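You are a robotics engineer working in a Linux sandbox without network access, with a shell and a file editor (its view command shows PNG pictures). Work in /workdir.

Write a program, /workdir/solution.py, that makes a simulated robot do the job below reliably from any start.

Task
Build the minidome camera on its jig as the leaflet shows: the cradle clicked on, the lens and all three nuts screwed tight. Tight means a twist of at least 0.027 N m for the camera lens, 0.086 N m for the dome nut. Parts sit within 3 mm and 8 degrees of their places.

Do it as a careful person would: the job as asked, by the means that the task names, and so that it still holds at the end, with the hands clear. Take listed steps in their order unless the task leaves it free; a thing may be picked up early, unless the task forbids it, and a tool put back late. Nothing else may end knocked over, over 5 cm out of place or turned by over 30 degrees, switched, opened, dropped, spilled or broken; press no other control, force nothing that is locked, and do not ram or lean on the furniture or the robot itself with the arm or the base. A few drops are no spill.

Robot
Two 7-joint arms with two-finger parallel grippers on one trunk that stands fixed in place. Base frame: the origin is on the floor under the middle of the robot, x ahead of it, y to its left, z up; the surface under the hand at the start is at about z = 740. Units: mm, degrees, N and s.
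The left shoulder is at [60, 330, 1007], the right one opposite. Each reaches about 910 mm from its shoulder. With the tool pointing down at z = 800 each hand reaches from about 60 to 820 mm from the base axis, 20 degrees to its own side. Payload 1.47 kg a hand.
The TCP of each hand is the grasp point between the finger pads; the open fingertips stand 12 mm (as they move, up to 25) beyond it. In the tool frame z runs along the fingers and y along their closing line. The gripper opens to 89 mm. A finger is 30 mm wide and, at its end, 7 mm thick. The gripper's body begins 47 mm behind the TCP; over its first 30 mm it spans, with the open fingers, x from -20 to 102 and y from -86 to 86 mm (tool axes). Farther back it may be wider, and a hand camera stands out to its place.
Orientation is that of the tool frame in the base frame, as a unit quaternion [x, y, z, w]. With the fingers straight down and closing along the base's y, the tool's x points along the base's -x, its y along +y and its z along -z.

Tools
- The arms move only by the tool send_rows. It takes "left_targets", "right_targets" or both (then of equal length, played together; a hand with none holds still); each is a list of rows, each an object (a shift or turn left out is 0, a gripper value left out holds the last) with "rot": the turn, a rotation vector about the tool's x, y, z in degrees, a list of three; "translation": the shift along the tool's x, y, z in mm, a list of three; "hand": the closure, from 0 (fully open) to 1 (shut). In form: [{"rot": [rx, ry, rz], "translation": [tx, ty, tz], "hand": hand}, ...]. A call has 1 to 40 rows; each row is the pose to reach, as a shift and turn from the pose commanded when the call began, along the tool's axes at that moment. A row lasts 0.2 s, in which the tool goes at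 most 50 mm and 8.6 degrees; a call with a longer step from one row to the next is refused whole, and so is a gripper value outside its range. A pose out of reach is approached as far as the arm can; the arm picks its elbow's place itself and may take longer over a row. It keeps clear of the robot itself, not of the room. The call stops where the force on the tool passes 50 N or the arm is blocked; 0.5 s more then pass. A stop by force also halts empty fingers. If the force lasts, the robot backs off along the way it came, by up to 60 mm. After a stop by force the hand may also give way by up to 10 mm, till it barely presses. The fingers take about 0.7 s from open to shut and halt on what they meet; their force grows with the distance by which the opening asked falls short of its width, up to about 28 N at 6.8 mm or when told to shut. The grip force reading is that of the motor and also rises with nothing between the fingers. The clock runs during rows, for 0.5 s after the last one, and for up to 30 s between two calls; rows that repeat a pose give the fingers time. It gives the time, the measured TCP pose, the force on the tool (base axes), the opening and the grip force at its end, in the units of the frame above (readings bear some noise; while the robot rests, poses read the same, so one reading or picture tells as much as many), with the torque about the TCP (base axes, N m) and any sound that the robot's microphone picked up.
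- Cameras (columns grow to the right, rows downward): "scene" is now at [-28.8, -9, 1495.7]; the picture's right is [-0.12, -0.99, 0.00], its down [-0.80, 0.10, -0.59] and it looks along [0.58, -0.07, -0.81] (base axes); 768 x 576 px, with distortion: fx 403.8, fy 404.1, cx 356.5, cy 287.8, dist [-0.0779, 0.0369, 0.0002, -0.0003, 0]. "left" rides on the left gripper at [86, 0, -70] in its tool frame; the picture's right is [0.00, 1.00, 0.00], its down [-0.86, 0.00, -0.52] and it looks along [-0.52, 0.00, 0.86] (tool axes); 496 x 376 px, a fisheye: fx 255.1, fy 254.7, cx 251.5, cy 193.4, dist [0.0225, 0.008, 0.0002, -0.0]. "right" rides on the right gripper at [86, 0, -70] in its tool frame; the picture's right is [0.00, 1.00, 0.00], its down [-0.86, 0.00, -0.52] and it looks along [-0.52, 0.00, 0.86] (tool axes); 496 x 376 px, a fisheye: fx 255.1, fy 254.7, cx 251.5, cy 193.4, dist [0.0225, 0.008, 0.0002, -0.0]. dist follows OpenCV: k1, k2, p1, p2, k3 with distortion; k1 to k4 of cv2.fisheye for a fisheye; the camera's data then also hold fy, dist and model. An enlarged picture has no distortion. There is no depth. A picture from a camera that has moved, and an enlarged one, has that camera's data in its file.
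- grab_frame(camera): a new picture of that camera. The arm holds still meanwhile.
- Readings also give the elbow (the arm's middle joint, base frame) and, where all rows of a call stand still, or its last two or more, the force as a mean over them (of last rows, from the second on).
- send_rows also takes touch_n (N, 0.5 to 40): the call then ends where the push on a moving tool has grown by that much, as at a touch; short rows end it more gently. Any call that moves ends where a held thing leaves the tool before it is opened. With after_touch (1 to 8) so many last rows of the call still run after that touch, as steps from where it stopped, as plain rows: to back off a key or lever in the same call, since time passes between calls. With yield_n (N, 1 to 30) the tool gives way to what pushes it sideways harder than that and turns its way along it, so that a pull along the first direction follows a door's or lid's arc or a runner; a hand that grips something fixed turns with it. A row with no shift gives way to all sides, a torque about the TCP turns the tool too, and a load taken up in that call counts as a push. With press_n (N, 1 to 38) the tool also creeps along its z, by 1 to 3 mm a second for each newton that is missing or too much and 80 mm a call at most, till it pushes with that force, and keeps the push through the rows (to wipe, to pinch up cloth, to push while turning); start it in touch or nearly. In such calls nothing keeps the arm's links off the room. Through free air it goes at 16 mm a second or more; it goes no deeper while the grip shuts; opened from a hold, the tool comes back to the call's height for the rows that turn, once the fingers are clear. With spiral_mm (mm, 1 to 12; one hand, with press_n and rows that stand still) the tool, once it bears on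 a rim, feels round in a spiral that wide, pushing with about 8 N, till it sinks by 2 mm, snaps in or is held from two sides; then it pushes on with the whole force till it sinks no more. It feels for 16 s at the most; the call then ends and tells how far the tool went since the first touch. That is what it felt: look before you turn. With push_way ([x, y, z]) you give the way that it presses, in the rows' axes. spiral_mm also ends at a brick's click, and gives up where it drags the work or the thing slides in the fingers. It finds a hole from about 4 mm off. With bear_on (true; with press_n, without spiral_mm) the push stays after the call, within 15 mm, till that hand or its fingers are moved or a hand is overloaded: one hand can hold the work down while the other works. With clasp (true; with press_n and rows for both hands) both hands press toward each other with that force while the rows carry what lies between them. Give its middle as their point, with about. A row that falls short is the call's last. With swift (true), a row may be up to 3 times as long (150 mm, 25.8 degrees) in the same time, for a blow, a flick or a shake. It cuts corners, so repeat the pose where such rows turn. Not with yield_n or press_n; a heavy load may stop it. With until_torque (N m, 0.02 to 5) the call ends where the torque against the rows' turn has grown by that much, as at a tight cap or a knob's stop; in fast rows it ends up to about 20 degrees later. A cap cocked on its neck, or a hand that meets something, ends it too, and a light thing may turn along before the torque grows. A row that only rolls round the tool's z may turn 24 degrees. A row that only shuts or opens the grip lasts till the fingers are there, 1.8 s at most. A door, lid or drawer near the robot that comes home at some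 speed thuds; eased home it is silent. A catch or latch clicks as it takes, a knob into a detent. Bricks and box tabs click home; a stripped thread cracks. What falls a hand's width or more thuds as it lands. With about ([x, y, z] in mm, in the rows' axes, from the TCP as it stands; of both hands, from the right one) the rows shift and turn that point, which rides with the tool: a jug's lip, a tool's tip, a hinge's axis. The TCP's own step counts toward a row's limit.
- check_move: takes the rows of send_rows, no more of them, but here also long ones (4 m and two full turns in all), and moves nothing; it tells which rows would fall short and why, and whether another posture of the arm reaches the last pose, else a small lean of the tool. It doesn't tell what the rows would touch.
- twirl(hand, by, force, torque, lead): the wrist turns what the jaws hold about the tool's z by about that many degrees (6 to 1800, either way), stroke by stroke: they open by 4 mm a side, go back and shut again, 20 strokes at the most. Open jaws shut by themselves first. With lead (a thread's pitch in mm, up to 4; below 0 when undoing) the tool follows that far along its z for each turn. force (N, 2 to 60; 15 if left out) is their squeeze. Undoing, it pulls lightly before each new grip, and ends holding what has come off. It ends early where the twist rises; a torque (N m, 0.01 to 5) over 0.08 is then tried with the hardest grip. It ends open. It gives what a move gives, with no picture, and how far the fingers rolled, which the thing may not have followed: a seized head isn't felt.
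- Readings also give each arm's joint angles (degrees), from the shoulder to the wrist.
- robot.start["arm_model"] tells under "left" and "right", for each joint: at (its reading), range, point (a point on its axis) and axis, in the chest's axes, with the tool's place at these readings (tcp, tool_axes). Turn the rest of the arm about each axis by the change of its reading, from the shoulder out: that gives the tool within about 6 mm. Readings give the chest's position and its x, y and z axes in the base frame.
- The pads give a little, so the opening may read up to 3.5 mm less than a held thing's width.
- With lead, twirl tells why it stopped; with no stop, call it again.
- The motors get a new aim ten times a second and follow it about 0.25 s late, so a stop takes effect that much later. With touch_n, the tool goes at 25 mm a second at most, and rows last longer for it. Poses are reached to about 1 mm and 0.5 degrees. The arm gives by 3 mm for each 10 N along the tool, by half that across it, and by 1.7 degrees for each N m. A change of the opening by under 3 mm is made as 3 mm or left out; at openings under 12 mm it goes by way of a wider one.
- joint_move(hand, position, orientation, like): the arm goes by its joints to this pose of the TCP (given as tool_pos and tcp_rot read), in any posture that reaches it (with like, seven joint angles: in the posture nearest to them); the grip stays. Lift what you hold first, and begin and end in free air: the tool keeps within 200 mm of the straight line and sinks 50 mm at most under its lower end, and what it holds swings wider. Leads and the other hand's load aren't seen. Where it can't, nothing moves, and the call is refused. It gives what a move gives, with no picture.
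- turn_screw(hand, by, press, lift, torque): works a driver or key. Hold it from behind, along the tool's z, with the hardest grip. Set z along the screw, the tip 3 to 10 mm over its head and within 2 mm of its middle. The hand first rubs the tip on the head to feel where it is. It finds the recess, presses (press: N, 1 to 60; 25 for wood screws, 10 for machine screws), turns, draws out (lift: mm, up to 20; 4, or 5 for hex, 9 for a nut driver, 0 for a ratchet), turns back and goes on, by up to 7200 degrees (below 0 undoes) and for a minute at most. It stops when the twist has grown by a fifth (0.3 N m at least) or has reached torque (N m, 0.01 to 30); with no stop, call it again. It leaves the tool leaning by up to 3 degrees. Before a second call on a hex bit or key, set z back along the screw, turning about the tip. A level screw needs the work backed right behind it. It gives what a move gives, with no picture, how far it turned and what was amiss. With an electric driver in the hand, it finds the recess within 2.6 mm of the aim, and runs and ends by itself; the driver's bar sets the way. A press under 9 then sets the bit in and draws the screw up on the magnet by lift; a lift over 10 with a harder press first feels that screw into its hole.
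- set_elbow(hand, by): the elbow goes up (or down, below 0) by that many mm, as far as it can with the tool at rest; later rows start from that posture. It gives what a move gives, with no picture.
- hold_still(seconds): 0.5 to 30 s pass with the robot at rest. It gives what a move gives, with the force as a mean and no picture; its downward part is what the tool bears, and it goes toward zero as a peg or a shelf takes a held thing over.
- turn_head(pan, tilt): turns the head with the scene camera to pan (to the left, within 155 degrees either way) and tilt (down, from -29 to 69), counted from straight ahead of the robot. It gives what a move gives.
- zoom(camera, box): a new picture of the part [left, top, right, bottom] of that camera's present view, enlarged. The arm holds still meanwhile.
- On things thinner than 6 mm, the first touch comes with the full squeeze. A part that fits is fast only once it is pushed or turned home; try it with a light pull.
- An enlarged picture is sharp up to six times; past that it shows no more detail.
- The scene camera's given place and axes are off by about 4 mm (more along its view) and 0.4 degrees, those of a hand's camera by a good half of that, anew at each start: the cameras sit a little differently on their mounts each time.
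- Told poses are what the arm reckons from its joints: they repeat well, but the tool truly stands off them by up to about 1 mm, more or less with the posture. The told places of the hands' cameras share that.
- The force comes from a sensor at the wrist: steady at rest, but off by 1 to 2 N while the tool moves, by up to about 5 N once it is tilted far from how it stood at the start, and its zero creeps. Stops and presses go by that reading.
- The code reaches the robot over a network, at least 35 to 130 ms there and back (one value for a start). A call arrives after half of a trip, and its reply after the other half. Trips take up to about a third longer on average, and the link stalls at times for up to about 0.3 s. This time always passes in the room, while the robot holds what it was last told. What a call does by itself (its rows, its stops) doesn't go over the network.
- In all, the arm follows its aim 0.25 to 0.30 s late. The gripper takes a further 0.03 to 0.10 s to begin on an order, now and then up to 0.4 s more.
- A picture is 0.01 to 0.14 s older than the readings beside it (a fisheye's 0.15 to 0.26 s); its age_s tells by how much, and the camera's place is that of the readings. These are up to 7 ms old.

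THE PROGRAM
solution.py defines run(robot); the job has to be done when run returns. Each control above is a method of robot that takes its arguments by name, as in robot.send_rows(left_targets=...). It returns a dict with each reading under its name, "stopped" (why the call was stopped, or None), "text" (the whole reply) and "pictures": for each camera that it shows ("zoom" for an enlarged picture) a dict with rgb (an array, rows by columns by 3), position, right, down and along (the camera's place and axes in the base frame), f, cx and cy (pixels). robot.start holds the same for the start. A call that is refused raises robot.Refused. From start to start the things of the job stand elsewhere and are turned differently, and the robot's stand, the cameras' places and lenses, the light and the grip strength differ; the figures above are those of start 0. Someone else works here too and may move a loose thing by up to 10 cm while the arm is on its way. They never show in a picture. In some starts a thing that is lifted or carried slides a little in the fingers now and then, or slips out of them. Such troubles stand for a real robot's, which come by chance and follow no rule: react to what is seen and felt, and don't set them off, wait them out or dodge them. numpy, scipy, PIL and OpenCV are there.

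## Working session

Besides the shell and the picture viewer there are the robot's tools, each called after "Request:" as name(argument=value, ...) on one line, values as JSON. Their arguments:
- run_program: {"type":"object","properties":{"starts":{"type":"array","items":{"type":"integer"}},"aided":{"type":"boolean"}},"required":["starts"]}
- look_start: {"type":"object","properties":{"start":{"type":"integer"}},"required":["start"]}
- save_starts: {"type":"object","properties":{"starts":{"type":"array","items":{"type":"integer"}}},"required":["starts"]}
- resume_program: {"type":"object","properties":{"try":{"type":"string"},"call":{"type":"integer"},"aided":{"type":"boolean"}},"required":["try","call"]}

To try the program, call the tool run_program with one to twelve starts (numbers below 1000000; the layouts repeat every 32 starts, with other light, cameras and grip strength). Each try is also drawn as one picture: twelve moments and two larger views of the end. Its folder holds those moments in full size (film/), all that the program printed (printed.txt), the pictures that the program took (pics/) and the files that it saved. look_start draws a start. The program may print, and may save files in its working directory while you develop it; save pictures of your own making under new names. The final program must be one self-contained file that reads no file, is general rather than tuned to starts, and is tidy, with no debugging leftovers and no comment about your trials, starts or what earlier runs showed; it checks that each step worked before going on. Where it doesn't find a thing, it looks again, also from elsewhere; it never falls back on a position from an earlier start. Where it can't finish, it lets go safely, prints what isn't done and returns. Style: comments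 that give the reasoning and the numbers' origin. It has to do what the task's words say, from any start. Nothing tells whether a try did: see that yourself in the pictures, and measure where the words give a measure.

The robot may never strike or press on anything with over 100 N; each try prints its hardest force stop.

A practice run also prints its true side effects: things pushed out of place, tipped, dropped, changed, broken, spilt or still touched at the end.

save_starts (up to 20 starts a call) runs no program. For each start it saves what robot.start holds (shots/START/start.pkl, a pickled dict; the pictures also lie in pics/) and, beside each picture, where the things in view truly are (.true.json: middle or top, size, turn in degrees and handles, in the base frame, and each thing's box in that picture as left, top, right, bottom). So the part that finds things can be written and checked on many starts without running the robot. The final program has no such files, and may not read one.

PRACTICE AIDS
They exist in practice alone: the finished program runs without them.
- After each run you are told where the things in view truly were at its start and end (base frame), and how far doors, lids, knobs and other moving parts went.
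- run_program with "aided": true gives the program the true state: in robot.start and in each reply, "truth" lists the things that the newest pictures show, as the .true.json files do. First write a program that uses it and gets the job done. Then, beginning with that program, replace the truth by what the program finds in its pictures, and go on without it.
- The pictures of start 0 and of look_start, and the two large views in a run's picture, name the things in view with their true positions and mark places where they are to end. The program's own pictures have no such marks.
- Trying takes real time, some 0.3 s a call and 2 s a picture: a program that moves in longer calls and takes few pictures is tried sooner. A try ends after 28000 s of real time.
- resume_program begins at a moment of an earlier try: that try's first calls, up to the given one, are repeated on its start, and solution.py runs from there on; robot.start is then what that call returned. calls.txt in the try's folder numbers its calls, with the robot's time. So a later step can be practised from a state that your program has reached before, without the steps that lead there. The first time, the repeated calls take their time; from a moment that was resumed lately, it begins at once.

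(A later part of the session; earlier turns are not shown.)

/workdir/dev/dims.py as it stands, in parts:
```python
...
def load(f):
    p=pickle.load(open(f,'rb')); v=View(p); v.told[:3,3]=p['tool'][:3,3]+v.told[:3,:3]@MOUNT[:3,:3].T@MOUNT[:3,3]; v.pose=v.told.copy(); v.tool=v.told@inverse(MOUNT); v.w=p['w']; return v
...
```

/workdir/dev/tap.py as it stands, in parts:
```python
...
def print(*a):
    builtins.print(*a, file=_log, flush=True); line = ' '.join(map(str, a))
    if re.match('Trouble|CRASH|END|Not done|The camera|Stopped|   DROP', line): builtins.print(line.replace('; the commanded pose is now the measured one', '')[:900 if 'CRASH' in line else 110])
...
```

View /workdir/pics/a.png

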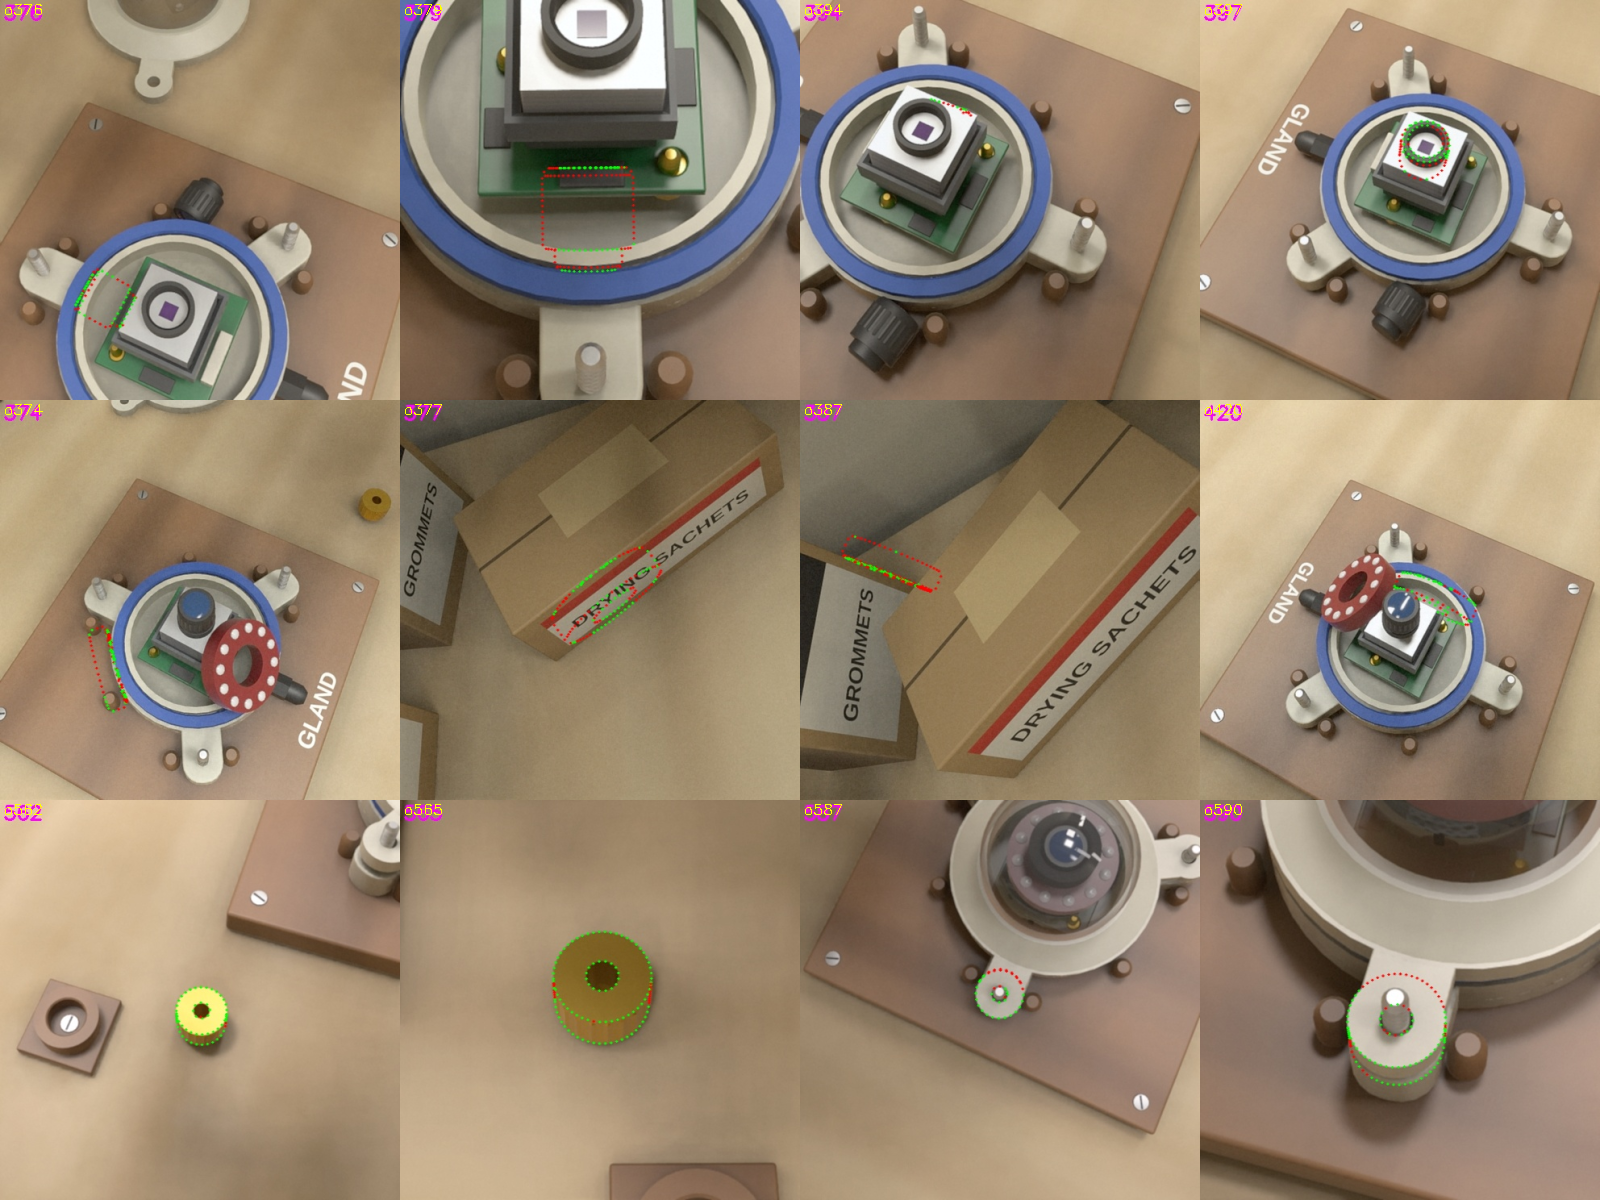

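```bash
cd /workdir; for f in runs/0[23]*/log.txt runs/04[012]*/log.txt; do grep -H -B2 -E "^Trouble" $f | grep -v DROP | grep -E "left the|leaves|lost|do not hold|slip|dropped|no longer" | grep -E " -> " | cut -c1-230; done | head -60; cat dev/t_hunt.py
```

```text
runs/042_start32/log.txt-   45    78s r 19 rows hand 1.00  -> [481.2, -49.6, 796.2] F[-0.9, 0.4, 5.1] Tz0.000 w0.0/23 stopped in row 6 (right hand): the held thing left the tool; the commanded pose is now the measured one
runs/042_start32/log.txt-  535   762s r 17 rows  -> [702.3, -38.7, 830.3] F[-0.5, 0.0, 0.3] Tz-0.010 w0.0/20 stopped in row 16 (right hand): the held thing left the tool; the commanded pose is now the measured one
runs/042_start41/log.txt-  129   211s l 11 rows  -> [656.1, 80.7, 805.6] F[0.3, 0.2, 0.1] Tz-0.030 w0.0/0 stopped in row 3 (left hand): the held thing left the tool; the commanded pose is now the measured one
runs/042_start43/log.txt-  172   246s l 13 rows  -> [645.7, 118.6, 798.2] F[0.3, -0.2, 0.4] Tz0.000 w0.0/22 stopped in row 6 (left hand): the held thing left the tool; the commanded pose is now the measured one
"""benchmark of observe on toppled parts: t_hunt.py [part 0|1] [-v]"""
__file__='/workdir/dev/lib.py'
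exec(open('/workdir/dev/lib.py').read())
import sys
K={(k.name.split()[-1] if k is not INFRARED else 'ir'):k for k in ORDER}
CASES='''037_start1/v1004_hood 037_start1/v1007_hood 037_start1/v1102_hood 037_start1/v457_hood 037_start1/v460_hood 037_start1/v279_block 037_start1/v282_block
037_start2/v238_cradle 037_start2/v333_cradle 037_start2/v336_cradle 038_start14/v168_lens 038_start14/v172_lens 042_start32/v1001_nut 042_start32/v1004_nut 042_start32/v1157_nut 042_start32/v1160_nut
042_start32/v117_board 042_start32/v120_board 042_start32/v179_cradle 042_start32/v183_cradle 042_start32/v569_nut 042_start32/v584_nut 042_start32/v616_nut 042_start32/v676_nut 042_start32/v679_nut 042_start41/v117_ring 042_start41/v148_ring
042_start43/v258_block 042_start43/v261_block 042_start43/v328_lens 042_start43/v343_lens 042_start43/v373_lens 042_start47/v574_nut 042_start47/v577_nut 042_start47/v598_nut 042_start47/v625_nut 042_start47/v729_nut 042_start47/v733_nut
026_start10/v086_board 029_start13/v062_base 042_start47/v559_nut 042_start32/v511_nut 042_start47/v523_nut 042_start47/v541_nut'''.split()
TRUE={g[14:-4]:p for g,p,s in pickle.load(open('/tmp/askew.pkl','rb'))}
TRUE['042_start47/v559_nut']=TRUE['042_start47/v577_nut']; TRUE['042_start32/v511_nut']=shift(701.6,-97.2,761)@turn(z=75)@turn(y=90)
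TRUE['042_start47/v523_nut']=shift(638.6,-170.1,754.5)@DOWN; TRUE['042_start47/v541_nut']=shift(621.4,8.1,789)@DOWN
NONE='037_start1/v1193_hood 037_start1/v1277_hood 037_start1/v1341_hood 037_start1/v1379_hood 037_start2/v291_cradle 037_start2/v309_cradle 037_start2/v435_block 037_start2/v498_block 042_start32/v176_cradle 042_start43/v249_block 029_start13/v434_hood 029_start13/v452_hood'.split()
part=int(sys.argv[1]); res=[]; T=0
for i,c in list(enumerate(CASES+NONE))[part::2]:
    v,d,bl=load_view('/workdir/runs/%s.pkl'%c); k=K[d['name']]; rng=np.random.default_rng(i); marks=''
    rests=d['rests'] if len(d['rests'])!=4 else d['rests'][:2]
    for rep in range(2 if c in CASES else 1):
        if c in CASES:
            true=Thing(k,TRUE[c]); off=polar(rng.uniform(2,10 if d['distance']<20 else 28),rng.uniform(0,360))
            t=Thing(k,upright([*(true.middle()[:2]+off),752 if carry(true.pose,k.points)[:,2].min()>750 else 740],yaw_of(true.pose) if lean_of(true.pose)<30 else 0))
        else: t=Thing(k,d['before'].copy())
        c0=time.process_time(); ok=t.observe(v,d['distance'],bl,rests); T+=time.process_time()-c0
        if c in NONE: m='F' if ok else 'n'
        elif not ok: m='-'
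        else:
            cos=t.pose[:3,2]@true.pose[:3,2]; m='+' if norm(t.middle()-true.middle())<4 and (abs(cos) if k is HOOD else cos)>0.98 else 'W'
        marks+=m
    res.append(marks)
    if set(marks)-set('+n'): print(c,d['distance'],len(rests),marks)
s=''.join(res); print({m:s.count(m) for m in '+-WnF'},'%.0fs'%T)grep: runs/0[23]*/log.txt: No such file or directory
```

```bash
cd /workdir; cat src/60_drive.py src/20_solid.py; cat dev/tail_drop.py
```

```text
# ---------------------------------------------------------------- driving an arm

FULLY_OPEN = 88.8
# The hand camera as it is meant to sit: at (86, 0, -70), pitched by 31.2 degrees toward the fingers.
CAMERA_MOUNT = shift(86, 0, -70) @ turn(y=-31.17) @ turn(z=90)
DOWN = turn(y=180)
TOUCHED = 'as was asked'       # words of the stop that tells of a touch; any other stop is trouble


class Trouble(Exception):
    """Something went wrong that a new look and a new try may mend."""


def closure(opening):
    return {'hand': float(np.clip(1 - opening / FULLY_OPEN, 0, 1))}


def between(start, end, mm=45.0, degrees=8.0):
    """Poses along the straight way; by default a little under the 50 mm and 8.6 degrees that a row may take."""
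    step = gap(start, end)
    count = int(max(norm(step[:3]) / mm, norm(step[3:]) / degrees)) + 1
    return [nudged(start, step * k / count) for k in range(1, count + 1)]


class Arm:
    """One arm with its gripper and camera, and its latest readings."""

    def __init__(self, robot, side):
        self.robot, self.side = robot, side
        chest = shift(*robot.start['chest position'])
        chest[:3, :3] = np.array(robot.start['chest axes']).T
        self.chain = Chain(robot.start['arm_model'][side], chest)
        self.lens = View(robot.start['pictures'][side])
        self.mount = CAMERA_MOUNT
        self.level = 0.0       # how much higher the tool truly is than the arm reckons
        self.parked = False
        self.load = None       # the thing in its fingers
        self.note(robot.start)
        self.aim = self.tool.copy()

    def note(self, reply):
        self.tool = raised(shift(*reply[self.side + '_tool_pos']), self.level)
        self.tool[:3, :3] = Rotation.from_quat(reply[self.side + '_tcp_rot']).as_matrix()
        self.joints = np.array(reply[self.side + '_joint angles'])
        self.force = np.array(reply[self.side + '_force'])
        self.torque = np.array(reply[self.side + '_ft_torque'])
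        self.opening = reply[self.side + '_width']
        self.heard = reply.get('heard') or ''
        return reply['stopped']

    def follow(self, poses, opening=None, rest=0, **options):
        """Plays poses as rows, then rests for some rows more. Returns whether it ended at a touch."""
        return self.play([(pose, opening) for pose in [*poses, *[poses[-1]] * rest]], **options)

    def play(self, steps, **options):
        """Plays pairs of pose and opening (None: as it is) as rows.

        Rows count from the pose last commanded, which is kept as aim. The arm lands within some tenths of a
        millimetre of it, differently each time, so correcting by the readings would only add to the scatter.
        The robot takes rows to a tenth of a millimetre and degree; unrounded, aim would drift away from it.
        """
        while steps:
            rows = []
            for pose, opening in steps[:40]:
                step = inverse(self.aim) @ pose
                if norm(rotvec(step)) > 170:      # near a half turn a rotation vector flips over
                    break
                rows.append({'translation': step[:3, 3].round(1).tolist(), 'rot': rotvec(step).round(1).tolist(),
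                             **({} if opening is None else closure(opening))})
            stopped = self.note(self.robot.send_rows(**{self.side + '_targets': rows}, **options))
            last, steps = self.aim @ shift(*rows[-1]['translation']) @ turn(*rows[-1]['rot']), steps[len(rows):]
            touched = TOUCHED in (stopped or '')
            if touched:     # then the aim stays on its line, as far along as the tool got
                last = min(between(self.aim, last, mm=0.2), key=lambda pose: norm(gap(pose, self.tool)[:3]))
            elif stopped or 'press_n' in options:
                last = self.tool
            self.settle(last)
            if touched:
                return True
            if stopped:
                raise Trouble(stopped)
        return False

    def settle(self, aim):
        """Takes note of the new aim, unless the arm has stayed short of it by more than its load explains."""
        self.aim = aim if norm(gap(aim, self.tool)) < 4 + 1.5 * norm(self.force) else self.tool.copy()

    def go(self, pose, opening=None, rest=1, mm=45.0, **options):
        return self.follow(between(self.aim, pose, mm), opening, rest, **options)

    def grip(self, *openings):
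        self.play([(self.aim, opening) for opening in openings])

    def holds(self):
        """Whether the load is still between the fingers, whose pads give by up to 3.5 mm."""
        return self.load is not None and -3.5 < self.opening - self.load.kind.span(inverse(self.load.held)) < 1.5

    def feel(self, pose, force=4.0, mm=1.5):
        """Goes on slowly to the pose or until the way is barred; a mere graze or a quirk of the sensor isn't that."""
        for _ in range(5):
            before = self.tool
            if not self.go(pose, mm=mm, touch_n=force) or norm(gap(before, self.tool)[:3]) < 0.7:
                break

    def posture(self, pose):
        """The plainest posture at a pose."""
        for joints in self.chain.postures(pose):
            return joints
        raise Trouble(f'the {self.side} arm does not reach {pose[:3, 3].round()}')

    def jump(self, joints):
        pose = self.chain.pose(joints)
        stopped = self.note(self.robot.joint_move(
            hand=self.side, position=pose[:3, 3].tolist(), like=joints.tolist(),
            orientation=Rotation.from_matrix(pose[:3, :3]).as_quat().tolist()))
        self.settle(raised(pose, self.level))
        if stopped:
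            raise Trouble(stopped)

    def look(self, point, radius):
        """An enlarged picture of a ball. The camera's told place is rounded, so it is reckoned from the tool."""
        window = self.lens.window(point, radius, self.tool @ self.mount)
        view = View(self.robot.zoom(camera=self.side, box=window)['pictures']['zoom'])
        self.tool[:3, :3] = view.pose[:3, :3] @ self.mount[:3, :3].T
        view.pose = self.tool @ self.mount
        return view

    def calibrate(self):
        """Finds where the camera truly sits (some mm off its place) from how it sees the open fingers."""
        self.grip(FULLY_OPEN)
        view = self.look(carry(self.tool, [0, 0, -3]), 62)
        view.pose, view.silhouettes, view.grain = np.eye(4), True, 3 * view.grain
        tool = inverse(CAMERA_MOUNT)
        tool, support = locate(view, fingers(FULLY_OPEN), [shift(z=z) @ tool for z in np.arange(-12, 13, 1.5)], 11,
                               [2, 2, 2, 0, 0, 1], moved(knuckles(FULLY_OPEN), tool), keep=6)
        if support > 0.6:
            self.mount = inverse(tool)
        return support > 0.6

    def hand_solids(self):
        return moved(fingers(self.opening) + knuckles(self.opening), self.tool)


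# ---------------------------------------------------------------- shapes

class Solid:
    """A profile of (radius, height) corners, listed anticlockwise, swept round an upright axis.

    With a core (half sizes in x and y) the sweep follows a rectangle at that radius from the core:
    its corners are round, or sharp if square is set. That covers discs, rings, boxes, trays and lugs.
    """

    def __init__(self, profile, at=None, core=(0.0, 0.0), square=False):
        self.profile = np.array(profile, float)
        self.at = np.eye(4) if at is None else at
        self.back = np.linalg.inv(self.at)
        self.core, self.square = np.array(core, float), square
        self.low = np.r_[-self.core - self.profile[:, 0].max(), self.profile[:, 1].min()]
        self.high = np.r_[self.core + self.profile[:, 0].max(), self.profile[:, 1].max()]

    def contains(self, points):
        local = carry(self.back, points)
        inside = np.all((local > self.low) & (local < self.high), axis=1)
        local = local[inside]
        out = np.maximum(np.abs(local[:, :2]) - self.core, 0.0)
        radius = (out.max(axis=1) if self.square else np.hypot(*out.T)) + 1e-6
        odd = np.zeros(len(local), bool)
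        for (r0, z0), (r1, z1) in zip(self.profile, np.roll(self.profile, -1, axis=0)):
            if z0 != z1:
                spans = (local[:, 2] >= z0) != (local[:, 2] >= z1)
                odd ^= spans & (radius < r0 + (local[:, 2] - z0) * (r1 - r0) / (z1 - z0))
        inside[inside] = odd
        return inside

    def _round_trip(self, radius, spacing):
        """Points of the sweep at one radius, and the outward direction at each."""
        points, outward = [], []
        sides = self.core + (radius if self.square else 0.0)
        for quarter in range(4):
            normal = np.round(polar(1, 90 * quarter))
            length = sides[1 - quarter % 2]
            count = int(round(2 * length / spacing))
            along = ((np.arange(count) + 0.5) / max(count, 1) * 2 - 1) * length
            points.append(normal * (self.core + radius) + np.outer(along, [-normal[1], normal[0]]))
            outward.append(np.tile(normal, (count, 1)))
            if not self.square:
                count = max(2, int(round(radius * np.pi / 2 / spacing)))
                arc = polar(1, 90 * (quarter + (np.arange(count) + 0.5) / count)).T
                points.append(np.sign(arc) * self.core + radius * arc)
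                outward.append(arc)
        return np.vstack(points), np.vstack(outward)

    def edges(self, eye, spacing):
        """Points on all creases and on the outline seen from eye: (point, direction, a point just inside)."""
        eye = carry(self.back, eye)
        found = []
        before, after = np.roll(self.profile, 1, axis=0), np.roll(self.profile, -1, axis=0)
        for earlier, corner, later in zip(before, self.profile, after):
            come, go = corner - earlier, later - corner
            come, go = come / norm(come), go / norm(go)
            if corner[0] > 0:
                flat, outward = self._round_trip(corner[0], spacing)
                inward = np.array([-come[1] - go[1], come[0] + go[0]])
                ones = np.ones((len(flat), 1))
                found.append((np.c_[flat, corner[1] * ones], np.c_[-outward[:, 1], outward[:, 0], 0 * ones],
                              np.c_[inward[0] * outward, inward[1] * ones]))
            if go[1] == 0 or max(corner[0], later[0]) == 0:
                continue
            count = max(1, int(round(norm(later - corner) / spacing)))
            line = corner + np.outer((np.arange(count) + 0.5) / count, later - corner)
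            for signs in ((1, 1), (-1, 1), (-1, -1), (1, -1)):
                ways = [np.array(signs, float)] if self.square else self._grazing(eye, signs, line.mean(0), go)
                for way in ways:
                    found.append((np.c_[self.core * signs + np.outer(line[:, 0], way), line[:, 1]],
                                  np.tile(np.r_[go[0] * way, go[1]], (count, 1)),
                                  np.tile(np.r_[-go[1] * way, go[0]], (count, 1))))
        points, directions, inward = (np.vstack(column) for column in zip(*found))
        return carry(self.at, points), directions @ self.at[:3, :3].T, carry(self.at, points + 0.2 * inward)

    def _grazing(self, eye, signs, middle, slope):
        """Directions, within one round corner, in which a line of sight grazes the flank."""
        toward = eye[:2] - self.core * signs
        cosine = (middle[0] - slope[0] / slope[1] * (middle[1] - eye[2])) / max(norm(toward), 1e-6)
        if abs(cosine) >= 1:
            return []
        facing, spread = bearing((0, 0), toward), np.degrees(np.arccos(cosine))
        return [way for way in (polar(1, facing + spread), polar(1, facing - spread)) if np.all(way * signs > 0)]


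def rod(radius, bottom, top, at=None, chamfer=0.0, **shape):
    cap = [(radius, top - chamfer), (radius - chamfer, top)] if chamfer else [(radius, top)]
    return Solid([(0, bottom), (radius, bottom), *cap, (0, top)], at, **shape)


def box(length, width, bottom, top, at=None, chamfer=0.0):
    half = min(length, width) / 2
    return rod(half, bottom, top, at, chamfer, core=(length / 2 - half, width / 2 - half), square=True)


def inside_any(solids, points):
    inside = np.zeros(len(points), bool)
    for solid in solids:
        inside |= solid.contains(points)
    return inside


def moved(solids, pose):
    return [Solid(s.profile, pose @ s.at, s.core, s.square) for s in solids]


def outline(solids):
    """Points all over the creases of a shape, enough to span its hull."""
    return np.vstack([solid.edges(solid.at[:3, 3] + [0, 0, 1000], 2.0)[0] for solid in solids])


def in_sight(points, eye, solids):
    """Which points the eye can see: steps along each line of sight, finer near the point."""
    toward = eye - points
    toward /= np.linalg.norm(toward, axis=1, keepdims=True)
    steps = np.r_[0.3, 0.7, 1.2, 2:12:1.0, 12:40:2.0, 40:120:4.0]
    free = np.ones(len(points), bool)
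    for solid in solids:
        # Only the lines that cross the solid's bounding box need to be stepped along.
        start, way = carry(solid.back, points), toward @ solid.back[:3, :3].T + 1e-9
        first, second = (solid.low - start) / way, (solid.high - start) / way
        enter, leave = np.minimum(first, second).max(axis=1), np.maximum(first, second).min(axis=1)
        line, step = np.nonzero((steps > enter[:, None]) & (steps < leave[:, None]) & free[:, None])
        free[line[solid.contains(points[line] + toward[line] * steps[step, None])]] = False
    return free


def visible_edges(solids, eye, spacing, blockers=()):
    """Points and directions of the edges that the eye sees; seams within a joined body are no edges."""
    points, directions = [], []
    for solid in solids:
        on_edge, direction, within = solid.edges(eye, spacing)
        real = ~inside_any([other for other in solids if other is not solid], within)
        points.append(on_edge[real])
        directions.append(direction[real])
    points, directions = np.vstack(points), np.vstack(directions)
    seen = in_sight(points, eye, [*solids, *blockers])
    return points[seen], directions[seen]


KEEP = True
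NOSCREW = True
# practice only: lets the load go at a random moment of a carry, as a slip would
import random
DROP, _dropped = 0.7, {}
_bring = Job.bring
def bring(self, arm, end):
    thing = arm.load; n = _dropped.get(thing.kind.name, 0)
    if not _dropped: random.seed(int(TAP[0].start['right_tool_pos'][0] * 10) + SEED); _dropped['x'] = 1
    if n < (3 if thing.kind is NUT else 1) and thing.kind in DROPPED and random.random() < DROP:
        _dropped[thing.kind.name] = n + 1
        way = carrying(self.bench.space(thing), thing, inverse(thing.held), end)
        k = random.randint(2, len(way)); w = arm.opening
        poses = [p @ inverse(thing.held) for p in way[:k]]
        print('   DROP', thing.kind.name, 'at', way[k - 1][:3, 3], k, len(way))
        try: arm.play([(p, None) for p in poses[:-1]] + [(poses[-1], min(thing.kind.width + 5, FULLY_OPEN))] * 4 + [(poses[-1], 0)])
        finally: thing.pose = arm.tool @ thing.held
        raise Trouble('dropped on purpose')
    return _bring(self, arm, end)
Job.bring = bring
SEED, DROPPED = 0, ORDER
```

```bash
cd /workdir; ls runs | tr '\n' ' '; echo; grep -H -E "left the tool|do not hold" runs/*/printed.txt runs/*/log.txt 2>/dev/null | grep -v -E "runs/04[23]" | cut -c1-200 | head -50
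```

```text
002_start0 003_start0 004_start0 005_start0 005_start13 005_start2 005_start7 006_start0 006_start10 006_start12 006_start13 006_start14 006_start33 006_start35 006_start38 006_start4 006_start43 006_start5 006_start8 007_start2 007_start9 008_start9 009_start2 009_start9 010_start9 011_start9 012_start14 012_start15 013_start14 013_start15 014_start14 015_start14 016_start14 016_start9 017_start9 018_start0 018_start9 019_start9 020_start9 021_start9 022_start9 023_start9 024_start9 025_start0 025_start5 026_start10 026_start5 027_start5 028_start5 029_start12 029_start13 029_start5 029_start8 030_start5 031_start5 032_start5 033_start5 034_start5 035_start5 036_start5 037_start1 037_start2 038_start14 038_start5 039_start5 040_start1 040_start2 040_start3 040_start4 040_start6 040_start7 041_start2 041_start6 042_start32 042_start41 042_start43 042_start47 043_start32 043_start41 043_start43 043_start47 
runs/013_start15/printed.txt:   31    59s r 12 rows  -> [509.3, -22.2, 798.1] F[-0.4, 0.2, 0.2] Tz0.000 w76.4/0 stopped in row 5 (right hand): the held thing left the tool; the commanded pose is now t
runs/013_start15/printed.txt:<run_path>.Trouble: stopped in row 5 (right hand): the held thing left the tool; the commanded pose is now the measured one
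runs/016_start14/printed.txt:   98   150s r 4 rows  -> [700.1, -88.6, 808.8] F[0.0, 0.3, 0.0] Tz0.010 w0.0/22 stopped in row 4 (right hand): the held thing left the tool; the commanded pose is now the
runs/016_start14/printed.txt:<run_path>.Trouble: stopped in row 4 (right hand): the held thing left the tool; the commanded pose is now the measured one
runs/019_start9/printed.txt:  209   359s r 3 rows hand 0.74  -> [800.0, -297.7, 767.1] F[0.3, -0.7, -0.1] Tz0.010 w23.5/1 stopped in row 3 (right hand): the held thing left the tool; the commanded pos
runs/021_start9/printed.txt:  573  1062s r 1 rows hand 1.00  -> [620.5, 5.8, 808.0] F[0.8, -1.4, 1.7] Tz-0.020 w0.0/22 stopped in row 1 (right hand): the held thing left the tool; the commanded pose i
runs/026_start5/printed.txt:   46    71s r 10 rows  -> [637.0, -46.0, 814.0] F[0.0, -0.1, 0.1] Tz0.010 w0.0/23 stopped in row 4 (right hand): the held thing left the tool; the commanded pose is now th
runs/026_start5/printed.txt:Trouble: stopped in row 4 (right hand): the held thing left the tool; the commanded pose is now the measured one
runs/026_start5/printed.txt:   71   103s r 13 rows  -> [644.3, -53.6, 811.6] F[-0.1, 0.1, 0.2] Tz-0.010 w0.0/22 stopped in row 4 (right hand): the held thing left the tool; the commanded pose is now t
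runs/026_start5/printed.txt:Trouble: stopped in row 4 (right hand): the held thing left the tool; the commanded pose is now the measured one
runs/026_start5/printed.txt:   96   136s r 13 rows  -> [649.6, -58.3, 813.7] F[-0.2, -0.1, -0.1] Tz0.000 w0.0/23 stopped in row 3 (right hand): the held thing left the tool; the commanded pose is now 
runs/026_start5/printed.txt:Trouble: stopped in row 3 (right hand): the held thing left the tool; the commanded pose is now the measured one
runs/026_start5/printed.txt:  121   167s r 10 rows  -> [636.0, -44.0, 813.6] F[-0.3, -0.1, 0.1] Tz-0.020 w0.0/23 stopped in row 4 (right hand): the held thing left the tool; the commanded pose is now 
runs/026_start5/printed.txt:Trouble: stopped in row 4 (right hand): the held thing left the tool; the commanded pose is now the measured one
runs/026_start5/printed.txt:  146   200s r 11 rows  -> [629.1, -76.5, 812.3] F[-0.2, -0.1, -0.2] Tz0.020 w0.0/23 stopped in row 4 (right hand): the held thing left the tool; the commanded pose is now 
runs/026_start5/printed.txt:Trouble: stopped in row 4 (right hand): the held thing left the tool; the commanded pose is now the measured one
runs/026_start5/printed.txt:  171   233s r 13 rows  -> [645.9, -55.5, 811.8] F[-0.1, 0.1, 0.0] Tz0.000 w0.0/23 stopped in row 4 (right hand): the held thing left the tool; the commanded pose is now th
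runs/026_start5/printed.txt:Trouble: stopped in row 4 (right hand): the held thing left the tool; the commanded pose is now the measured one
runs/026_start5/printed.txt:  196   264s r 11 rows  -> [636.5, -75.1, 812.1] F[-0.5, -0.6, 0.2] Tz0.000 w0.0/22 stopped in row 3 (right hand): the held thing left the tool; the commanded pose is now t
runs/026_start5/printed.txt:Trouble: stopped in row 3 (right hand): the held thing left the tool; the commanded pose is now the measured one
runs/026_start5/printed.txt:  221   294s r 10 rows  -> [634.0, -43.6, 811.6] F[-0.3, -0.5, -0.3] Tz0.000 w0.0/23 stopped in row 4 (right hand): the held thing left the tool; the commanded pose is now 
runs/026_start5/printed.txt:Trouble: stopped in row 4 (right hand): the held thing left the tool; the commanded pose is now the measured one
runs/027_start5/printed.txt:(-1, 0, 0) (0, 0, 0) [658.0, -78.1, 789.9] [0.5, 0.1, 1.8] [0.06, 0.02, 0.0] 0.0 stopped in row 1 (right hand): the held thing left the tool; the commanded pose is now the 
runs/029_start13/printed.txt:   43    77s r 19 rows  -> [647.2, -138.5, 801.7] F[-0.1, -0.5, 0.1] Tz-0.010 w0.0/22 stopped in row 16 (right hand): the held thing left the tool; the commanded pose is n
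runs/029_start13/printed.txt:Trouble: stopped in row 16 (right hand): the held thing left the tool; the commanded pose is now the measured one
runs/029_start13/printed.txt:   71   118s r 8 rows  -> [468.0, -121.3, 782.8] F[0.3, -0.4, -0.2] Tz-0.010 w8.3/3 stopped in row 5 (right hand): the held thing left the tool; the commanded pose is now 
runs/029_start13/printed.txt:Trouble: stopped in row 5 (right hand): the held thing left the tool; the commanded pose is now the measured one
runs/029_start5/printed.txt:   49    76s r 10 rows  -> [639.0, -62.8, 810.2] F[-0.3, 0.1, 0.2] Tz0.000 w0.0/23 stopped in row 3 (right hand): the held thing left the tool; the commanded pose is now th
runs/029_start5/printed.txt:Trouble: stopped in row 3 (right hand): the held thing left the tool; the commanded pose is now the measured one
runs/029_start5/printed.txt:   77   119s r 13 rows  -> [642.2, -64.1, 810.7] F[-0.2, -0.2, 0.2] Tz0.000 w0.0/22 stopped in row 3 (right hand): the held thing left the tool; the commanded pose is now t
runs/029_start5/printed.txt:Trouble: stopped in row 3 (right hand): the held thing left the tool; the commanded pose is now the measured one
runs/029_start5/printed.txt:  105   155s r 13 rows  -> [639.9, -62.8, 810.1] F[-0.4, 0.3, 0.1] Tz0.010 w0.0/23 stopped in row 3 (right hand): the held thing left the tool; the commanded pose is now th
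runs/029_start5/printed.txt:Trouble: stopped in row 3 (right hand): the held thing left the tool; the commanded pose is now the measured one
runs/029_start5/printed.txt:  133   190s r 10 rows  -> [639.1, -62.9, 809.4] F[-0.4, 0.2, 0.1] Tz0.010 w0.0/22 stopped in row 3 (right hand): the held thing left the tool; the commanded pose is now th
runs/029_start5/printed.txt:Trouble: stopped in row 3 (right hand): the held thing left the tool; the commanded pose is now the measured one
runs/030_start5/printed.txt:twist [656.6, -76.5, 790.9] [0.1, -0.5, 0.9] [0.09, 0.01, 0.01] 0.0 stopped in row 8 (right hand): the held thing left the tool; the commanded pose is now the measured one
runs/034_start5/printed.txt:lift [656.6, -77.8, 796.6] [0.0, -0.1, 0.5] [0.01, 0.02, -0.01] 0.0 stopped in row 2 (right hand): the held thing left the tool; the commanded pose is now the measured one
runs/037_start2/printed.txt:  275   443s r 11 rows  -> [638.8, -79.8, 829.7] F[0.9, -0.4, 0.4] Tz-0.010 w0.0/16 stopped in row 7 (right hand): the held thing left the tool; the commanded pose is now t
runs/037_start2/printed.txt:Trouble: stopped in row 7 (right hand): the held thing left the tool; the commanded pose is now the measured one
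runs/037_start2/printed.txt:  345   559s r 19 rows  -> [605.1, -183.2, 793.2] F[1.1, 0.1, 0.8] Tz-0.050 w0.0/17 stopped in row 8 (right hand): the held thing left the tool; the commanded pose is now t
runs/037_start2/printed.txt:Trouble: stopped in row 8 (right hand): the held thing left the tool; the commanded pose is now the measured one
runs/038_start14/printed.txt:  152   233s l 9 rows  -> [560.9, 59.6, 780.9] F[-0.3, -0.1, -0.2] Tz0.000 w0.0/22 stopped in row 9 (left hand): the held thing left the tool; the commanded pose is now th
runs/038_start14/printed.txt:Trouble: stopped in row 9 (left hand): the held thing left the tool; the commanded pose is now the measured one
runs/038_start14/printed.txt:  354   512s r 14 rows  -> [732.4, -197.4, 796.9] F[-0.2, 0.7, 0.7] Tz-0.010 w0.0/21 stopped in row 7 (right hand): the held thing left the tool; the commanded pose is now
runs/038_start14/printed.txt:Trouble: stopped in row 7 (right hand): the held thing left the tool; the commanded pose is now the measured one
runs/038_start5/printed.txt:   56    82s r 10 rows  -> [622.7, -47.6, 807.7] F[-0.1, 0.1, -0.1] Tz0.000 w0.0/22 stopped in row 3 (right hand): the held thing left the tool; the commanded pose is now t
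runs/038_start5/printed.txt:Trouble: stopped in row 3 (right hand): the held thing left the tool; the commanded pose is now the measured one
runs/038_start5/printed.txt:  177   254s r 17 rows  -> [564.2, -37.1, 812.3] F[-0.3, 0.1, -0.3] Tz0.000 w0.0/22 stopped in row 11 (right hand): the held thing left the tool; the commanded pose is now 
runs/038_start5/printed.txt:Trouble: stopped in row 11 (right hand): the held thing left the tool; the commanded pose is now the measured one
runs/040_start2/printed.txt:  122   188s r 7 rows {'press_n': 2, 'yield_n': 1, 'push_way': [0.0, -0.0, 1.0]} -> [647.4, -40.4, 810.3] F[0.4, -0.3, 0.6] Tz-0.010 w20.9/0 stopped in row 5 (right hand): 
```

```bash
cd /workdir; cp -r src /tmp/src_043; cat dev/ed.py; cat src/10_geom.py | sed -n 1,86p; grep -n -E "see (37[69]|39[47]|400|41[58]|421|45[7]|460)" runs/043_start41/log.txt | cut -c1-330; python3 - <<'E'
import pickle
d=pickle.load(open('runs/043_start41/v376_lens.pkl','rb')); print(d['rgb'].shape, d['rests'], d['distance'], len(d['blockers']))
E
```

```text
def sub(path, a, b, n=1):
    path = '/workdir/' + path; s = open(path).read(); assert s.count(a) >= 1, (path, a); open(path, 'w').write(s.replace(a, b) if n == 0 else s.replace(a, b, n))
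import contextlib
import copy
import itertools
from collections import namedtuple

import cv2
import numpy as np
from scipy import ndimage
from scipy.spatial.transform import Rotation


# ---------------------------------------------------------------- poses (4 x 4 matrices, mm and degrees)

def shift(x=0.0, y=0.0, z=0.0):
    pose = np.eye(4)
    pose[:3, 3] = x, y, z
    return pose


def turn(x=0.0, y=0.0, z=0.0):
    """A pure turn, given as a rotation vector."""
    pose = np.eye(4)
    pose[:3, :3] = cv2.Rodrigues(np.radians([x, y, z]).astype(float))[0]
    return pose


def upright(place, yaw=0.0):
    return shift(*place) @ turn(z=yaw)


def inverse(pose):
    back = np.eye(4)
    back[:3, :3] = pose[:3, :3].T
    back[:3, 3] = -pose[:3, :3].T @ pose[:3, 3]
    return back


def carry(pose, points):
    return np.asarray(points, float) @ pose[:3, :3].T + pose[:3, 3]


def rotvec(pose):
    return np.degrees(Rotation.from_matrix(pose[:3, :3]).as_rotvec())


def yaw_of(pose):
    return np.degrees(np.arctan2(pose[1, 0] - pose[0, 1], pose[0, 0] + pose[1, 1]))


def lean_of(pose):
    """Angle between the pose's z axis and the vertical."""
    return np.degrees(np.arccos(np.clip(pose[2, 2], -1, 1)))


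def bearing(start, end):
    return np.degrees(np.arctan2(end[1] - start[1], end[0] - start[0]))


def nudged(pose, step):
    """The pose shifted by step[:3] and turned about its own origin by step[3:], both along the base axes."""
    moved = turn(*step[3:]) @ pose
    moved[:3, 3] = pose[:3, 3] + step[:3]
    return moved


def gap(start, end):
    """The step for which nudged(start, step) is end."""
    return np.r_[end[:3, 3] - start[:3, 3], rotvec(end @ inverse(start))]


def raised(pose, height):
    return shift(z=height) @ pose


def wrapped(angle, period=360.0):
    return (angle + period / 2) % period - period / 2


def polar(radius, angle):
    return radius * np.array([np.cos(np.radians(angle)), np.sin(np.radians(angle))])


def norm(vector):
    return float(np.linalg.norm(vector))


351:      see 376 lens loose ok ASKEW 74.3 [663.11 -37.11 772.99] moved [ 12.42  32.28 -40.51   0.08] | L 0.45 z-7.5 F 0.51 z-10.3 l3.3 S 0.52 z-62.8 l6.8 S 0.00 z-72.5 l10.7 S 0.12 z-51.7 l79.1 S 0.42 z-50.7 l176.8 S 0.53 z-10.9 l10.8 S 0.52 z-14.0 l28.1 S 0.63 z-40.5 l74.1 S 0.33 z-3.6 l175.1 | 9.7s
355:      see 379 lens loose MISSING ASKEW 74.3 [663.11 -37.11 772.99] moved [0. 0. 0. 0.] | L 0.27 z-0.2 F 0.25 z+1.0 l1.0 S 0.03 z-22.4 l77.6 S 0.03 z-19.5 l61.0 S 0.35 z-2.8 l143.8 S 0.02 z-3.7 l97.3 S 0.13 z+1.1 l77.4 S 0.17 z+28.3 l57.2 S 0.20 z+30.0 l142.3 S 0.11 z+28.5 l108.4 | 11.5s
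363:      see 394 lens loose MISSING ASKEW 74.3 [663.11 -37.11 772.99] moved [0. 0. 0. 0.] | L 0.48 z-0.3 F 0.41 z-0.9 l3.4 S 0.00 z-33.0 l74.3 S 0.00 z-32.0 l63.5 S 0.00 z-26.3 l1.5 S 0.00 z-15.3 l105.7 S 0.16 z+22.9 l82.1 S 0.29 z+19.9 l61.3 S 0.41 z+32.4 l69.7 S 0.17 z+43.1 l103.7 | 9.4s
366:      see 397 lens loose ok ASKEW 4.6 [650.14 -49.01 803.86] moved [-0.55 20.38 -9.64 -0.  ] | L 0.54 z-3.5 F 0.54 z-9.6 l4.5 S 0.45 z-71.1 l5.3 S 0.00 z-72.5 l10.7 S 0.56 z-67.9 l75.5 S 0.00 z-55.8 l179.9 S 0.43 z-19.6 l3.7 S 0.01 z-30.4 l6.8 S 0.56 z+6.2 l89.6 S 0.49 z-0.7 l171.8 | 9.4s
370:      see 400 lens loose MISSING ASKEW 4.6 [650.14 -49.01 803.86] moved [0. 0. 0. 0.] | L 0.37 z-4.9 F 0.34 z-5.8 l0.9 S 0.00 z-63.9 l4.6 S 0.00 z-62.9 l7.6 S 0.00 z-57.2 l71.3 S 0.00 z-46.2 l175.4 S 0.06 z-23.0 l9.2 S 0.08 z-9.1 l15.5 S 0.24 z+1.8 l88.3 S 0.00 z-26.2 l175.4 | 8.9s
378:      see 415 lens loose MISSING ASKEW 4.6 [650.14 -49.01 803.86] moved [0. 0. 0. 0.] | L 0.36 z-3.3 F 0.50 z-13.0 l7.2 S 0.35 z-64.3 l5.1 S 0.00 z-62.9 l7.6 S 0.06 z-57.5 l92.0 S 0.46 z-44.9 l171.9 S 0.45 z-44.0 l6.5 S 0.28 z-6.0 l41.1 S 0.33 z-30.5 l96.2 S 0.44 z-19.6 l158.7 | 9.5s
381:      see 418 lens loose MISSING ASKEW 74.3 [663.11 -37.11 772.99] moved [0. 0. 0. 0.] | L 0.22 z+5.1 F 0.24 z+7.6 l6.3 S 0.04 z-23.0 l68.4 S 0.00 z-32.0 l63.5 S 0.01 z-14.8 l84.9 S 0.00 z-15.3 l105.7 S 0.23 z+24.7 l73.4 S 0.00 z-12.0 l63.5 S 0.17 z-11.2 l110.4 S 0.21 z+47.5 l109.4 | 9.1s
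384:      see 421 lens loose MISSING ASKEW 0.1 [650.69 -69.39 813.5 ] moved [0. 0. 0. 0.] | L 0.42 z+3.8 F 0.43 z+5.3 l3.4 S 0.48 z-64.6 l12.3 S 0.53 z-67.5 l11.6 S 0.13 z-52.2 l100.3 S 0.47 z-44.0 l177.5 S 0.51 z-50.3 l7.0 S 0.50 z-52.5 l14.7 S 0.49 z-23.8 l72.5 S 0.51 z-22.7 l167.6 | 10.8s
407:      see 457 lens loose MISSING ASKEW 4.6 [650.14 -49.01 803.86] moved [0. 0. 0. 0.] | L 0.46 z+0.3 F 0.48 z+1.0 l1.1 S 0.54 z-49.4 l17.7 S 0.00 z-62.9 l7.6 S 0.50 z-27.5 l72.8 S 0.19 z-51.2 l177.4 S 0.23 z-13.8 l7.2 S 0.55 z-3.5 l23.3 S 0.30 z-10.7 l94.3 S 0.48 z+9.1 l166.0 | 9.5s
410:      see 460 lens loose ok ASKEW 78.4 [662.79 -36.66 773.28] moved [-0.33  0.45  0.29  0.89] | L 0.48 z-1.4 F 0.61 z+0.3 l4.3 S 0.00 z-33.0 l74.3 S 0.00 z-32.0 l63.5 S 0.21 z-9.8 l2.9 S 0.00 z-15.3 l105.7 S 0.40 z+19.9 l72.6 S 0.49 z+26.0 l58.5 S 0.27 z+21.6 l12.6 S 0.32 z+37.7 l109.9 | 9.7s
(496, 496, 3) [740. 752. 760. 768. 776. 784. 792. 800.] 40 36
```

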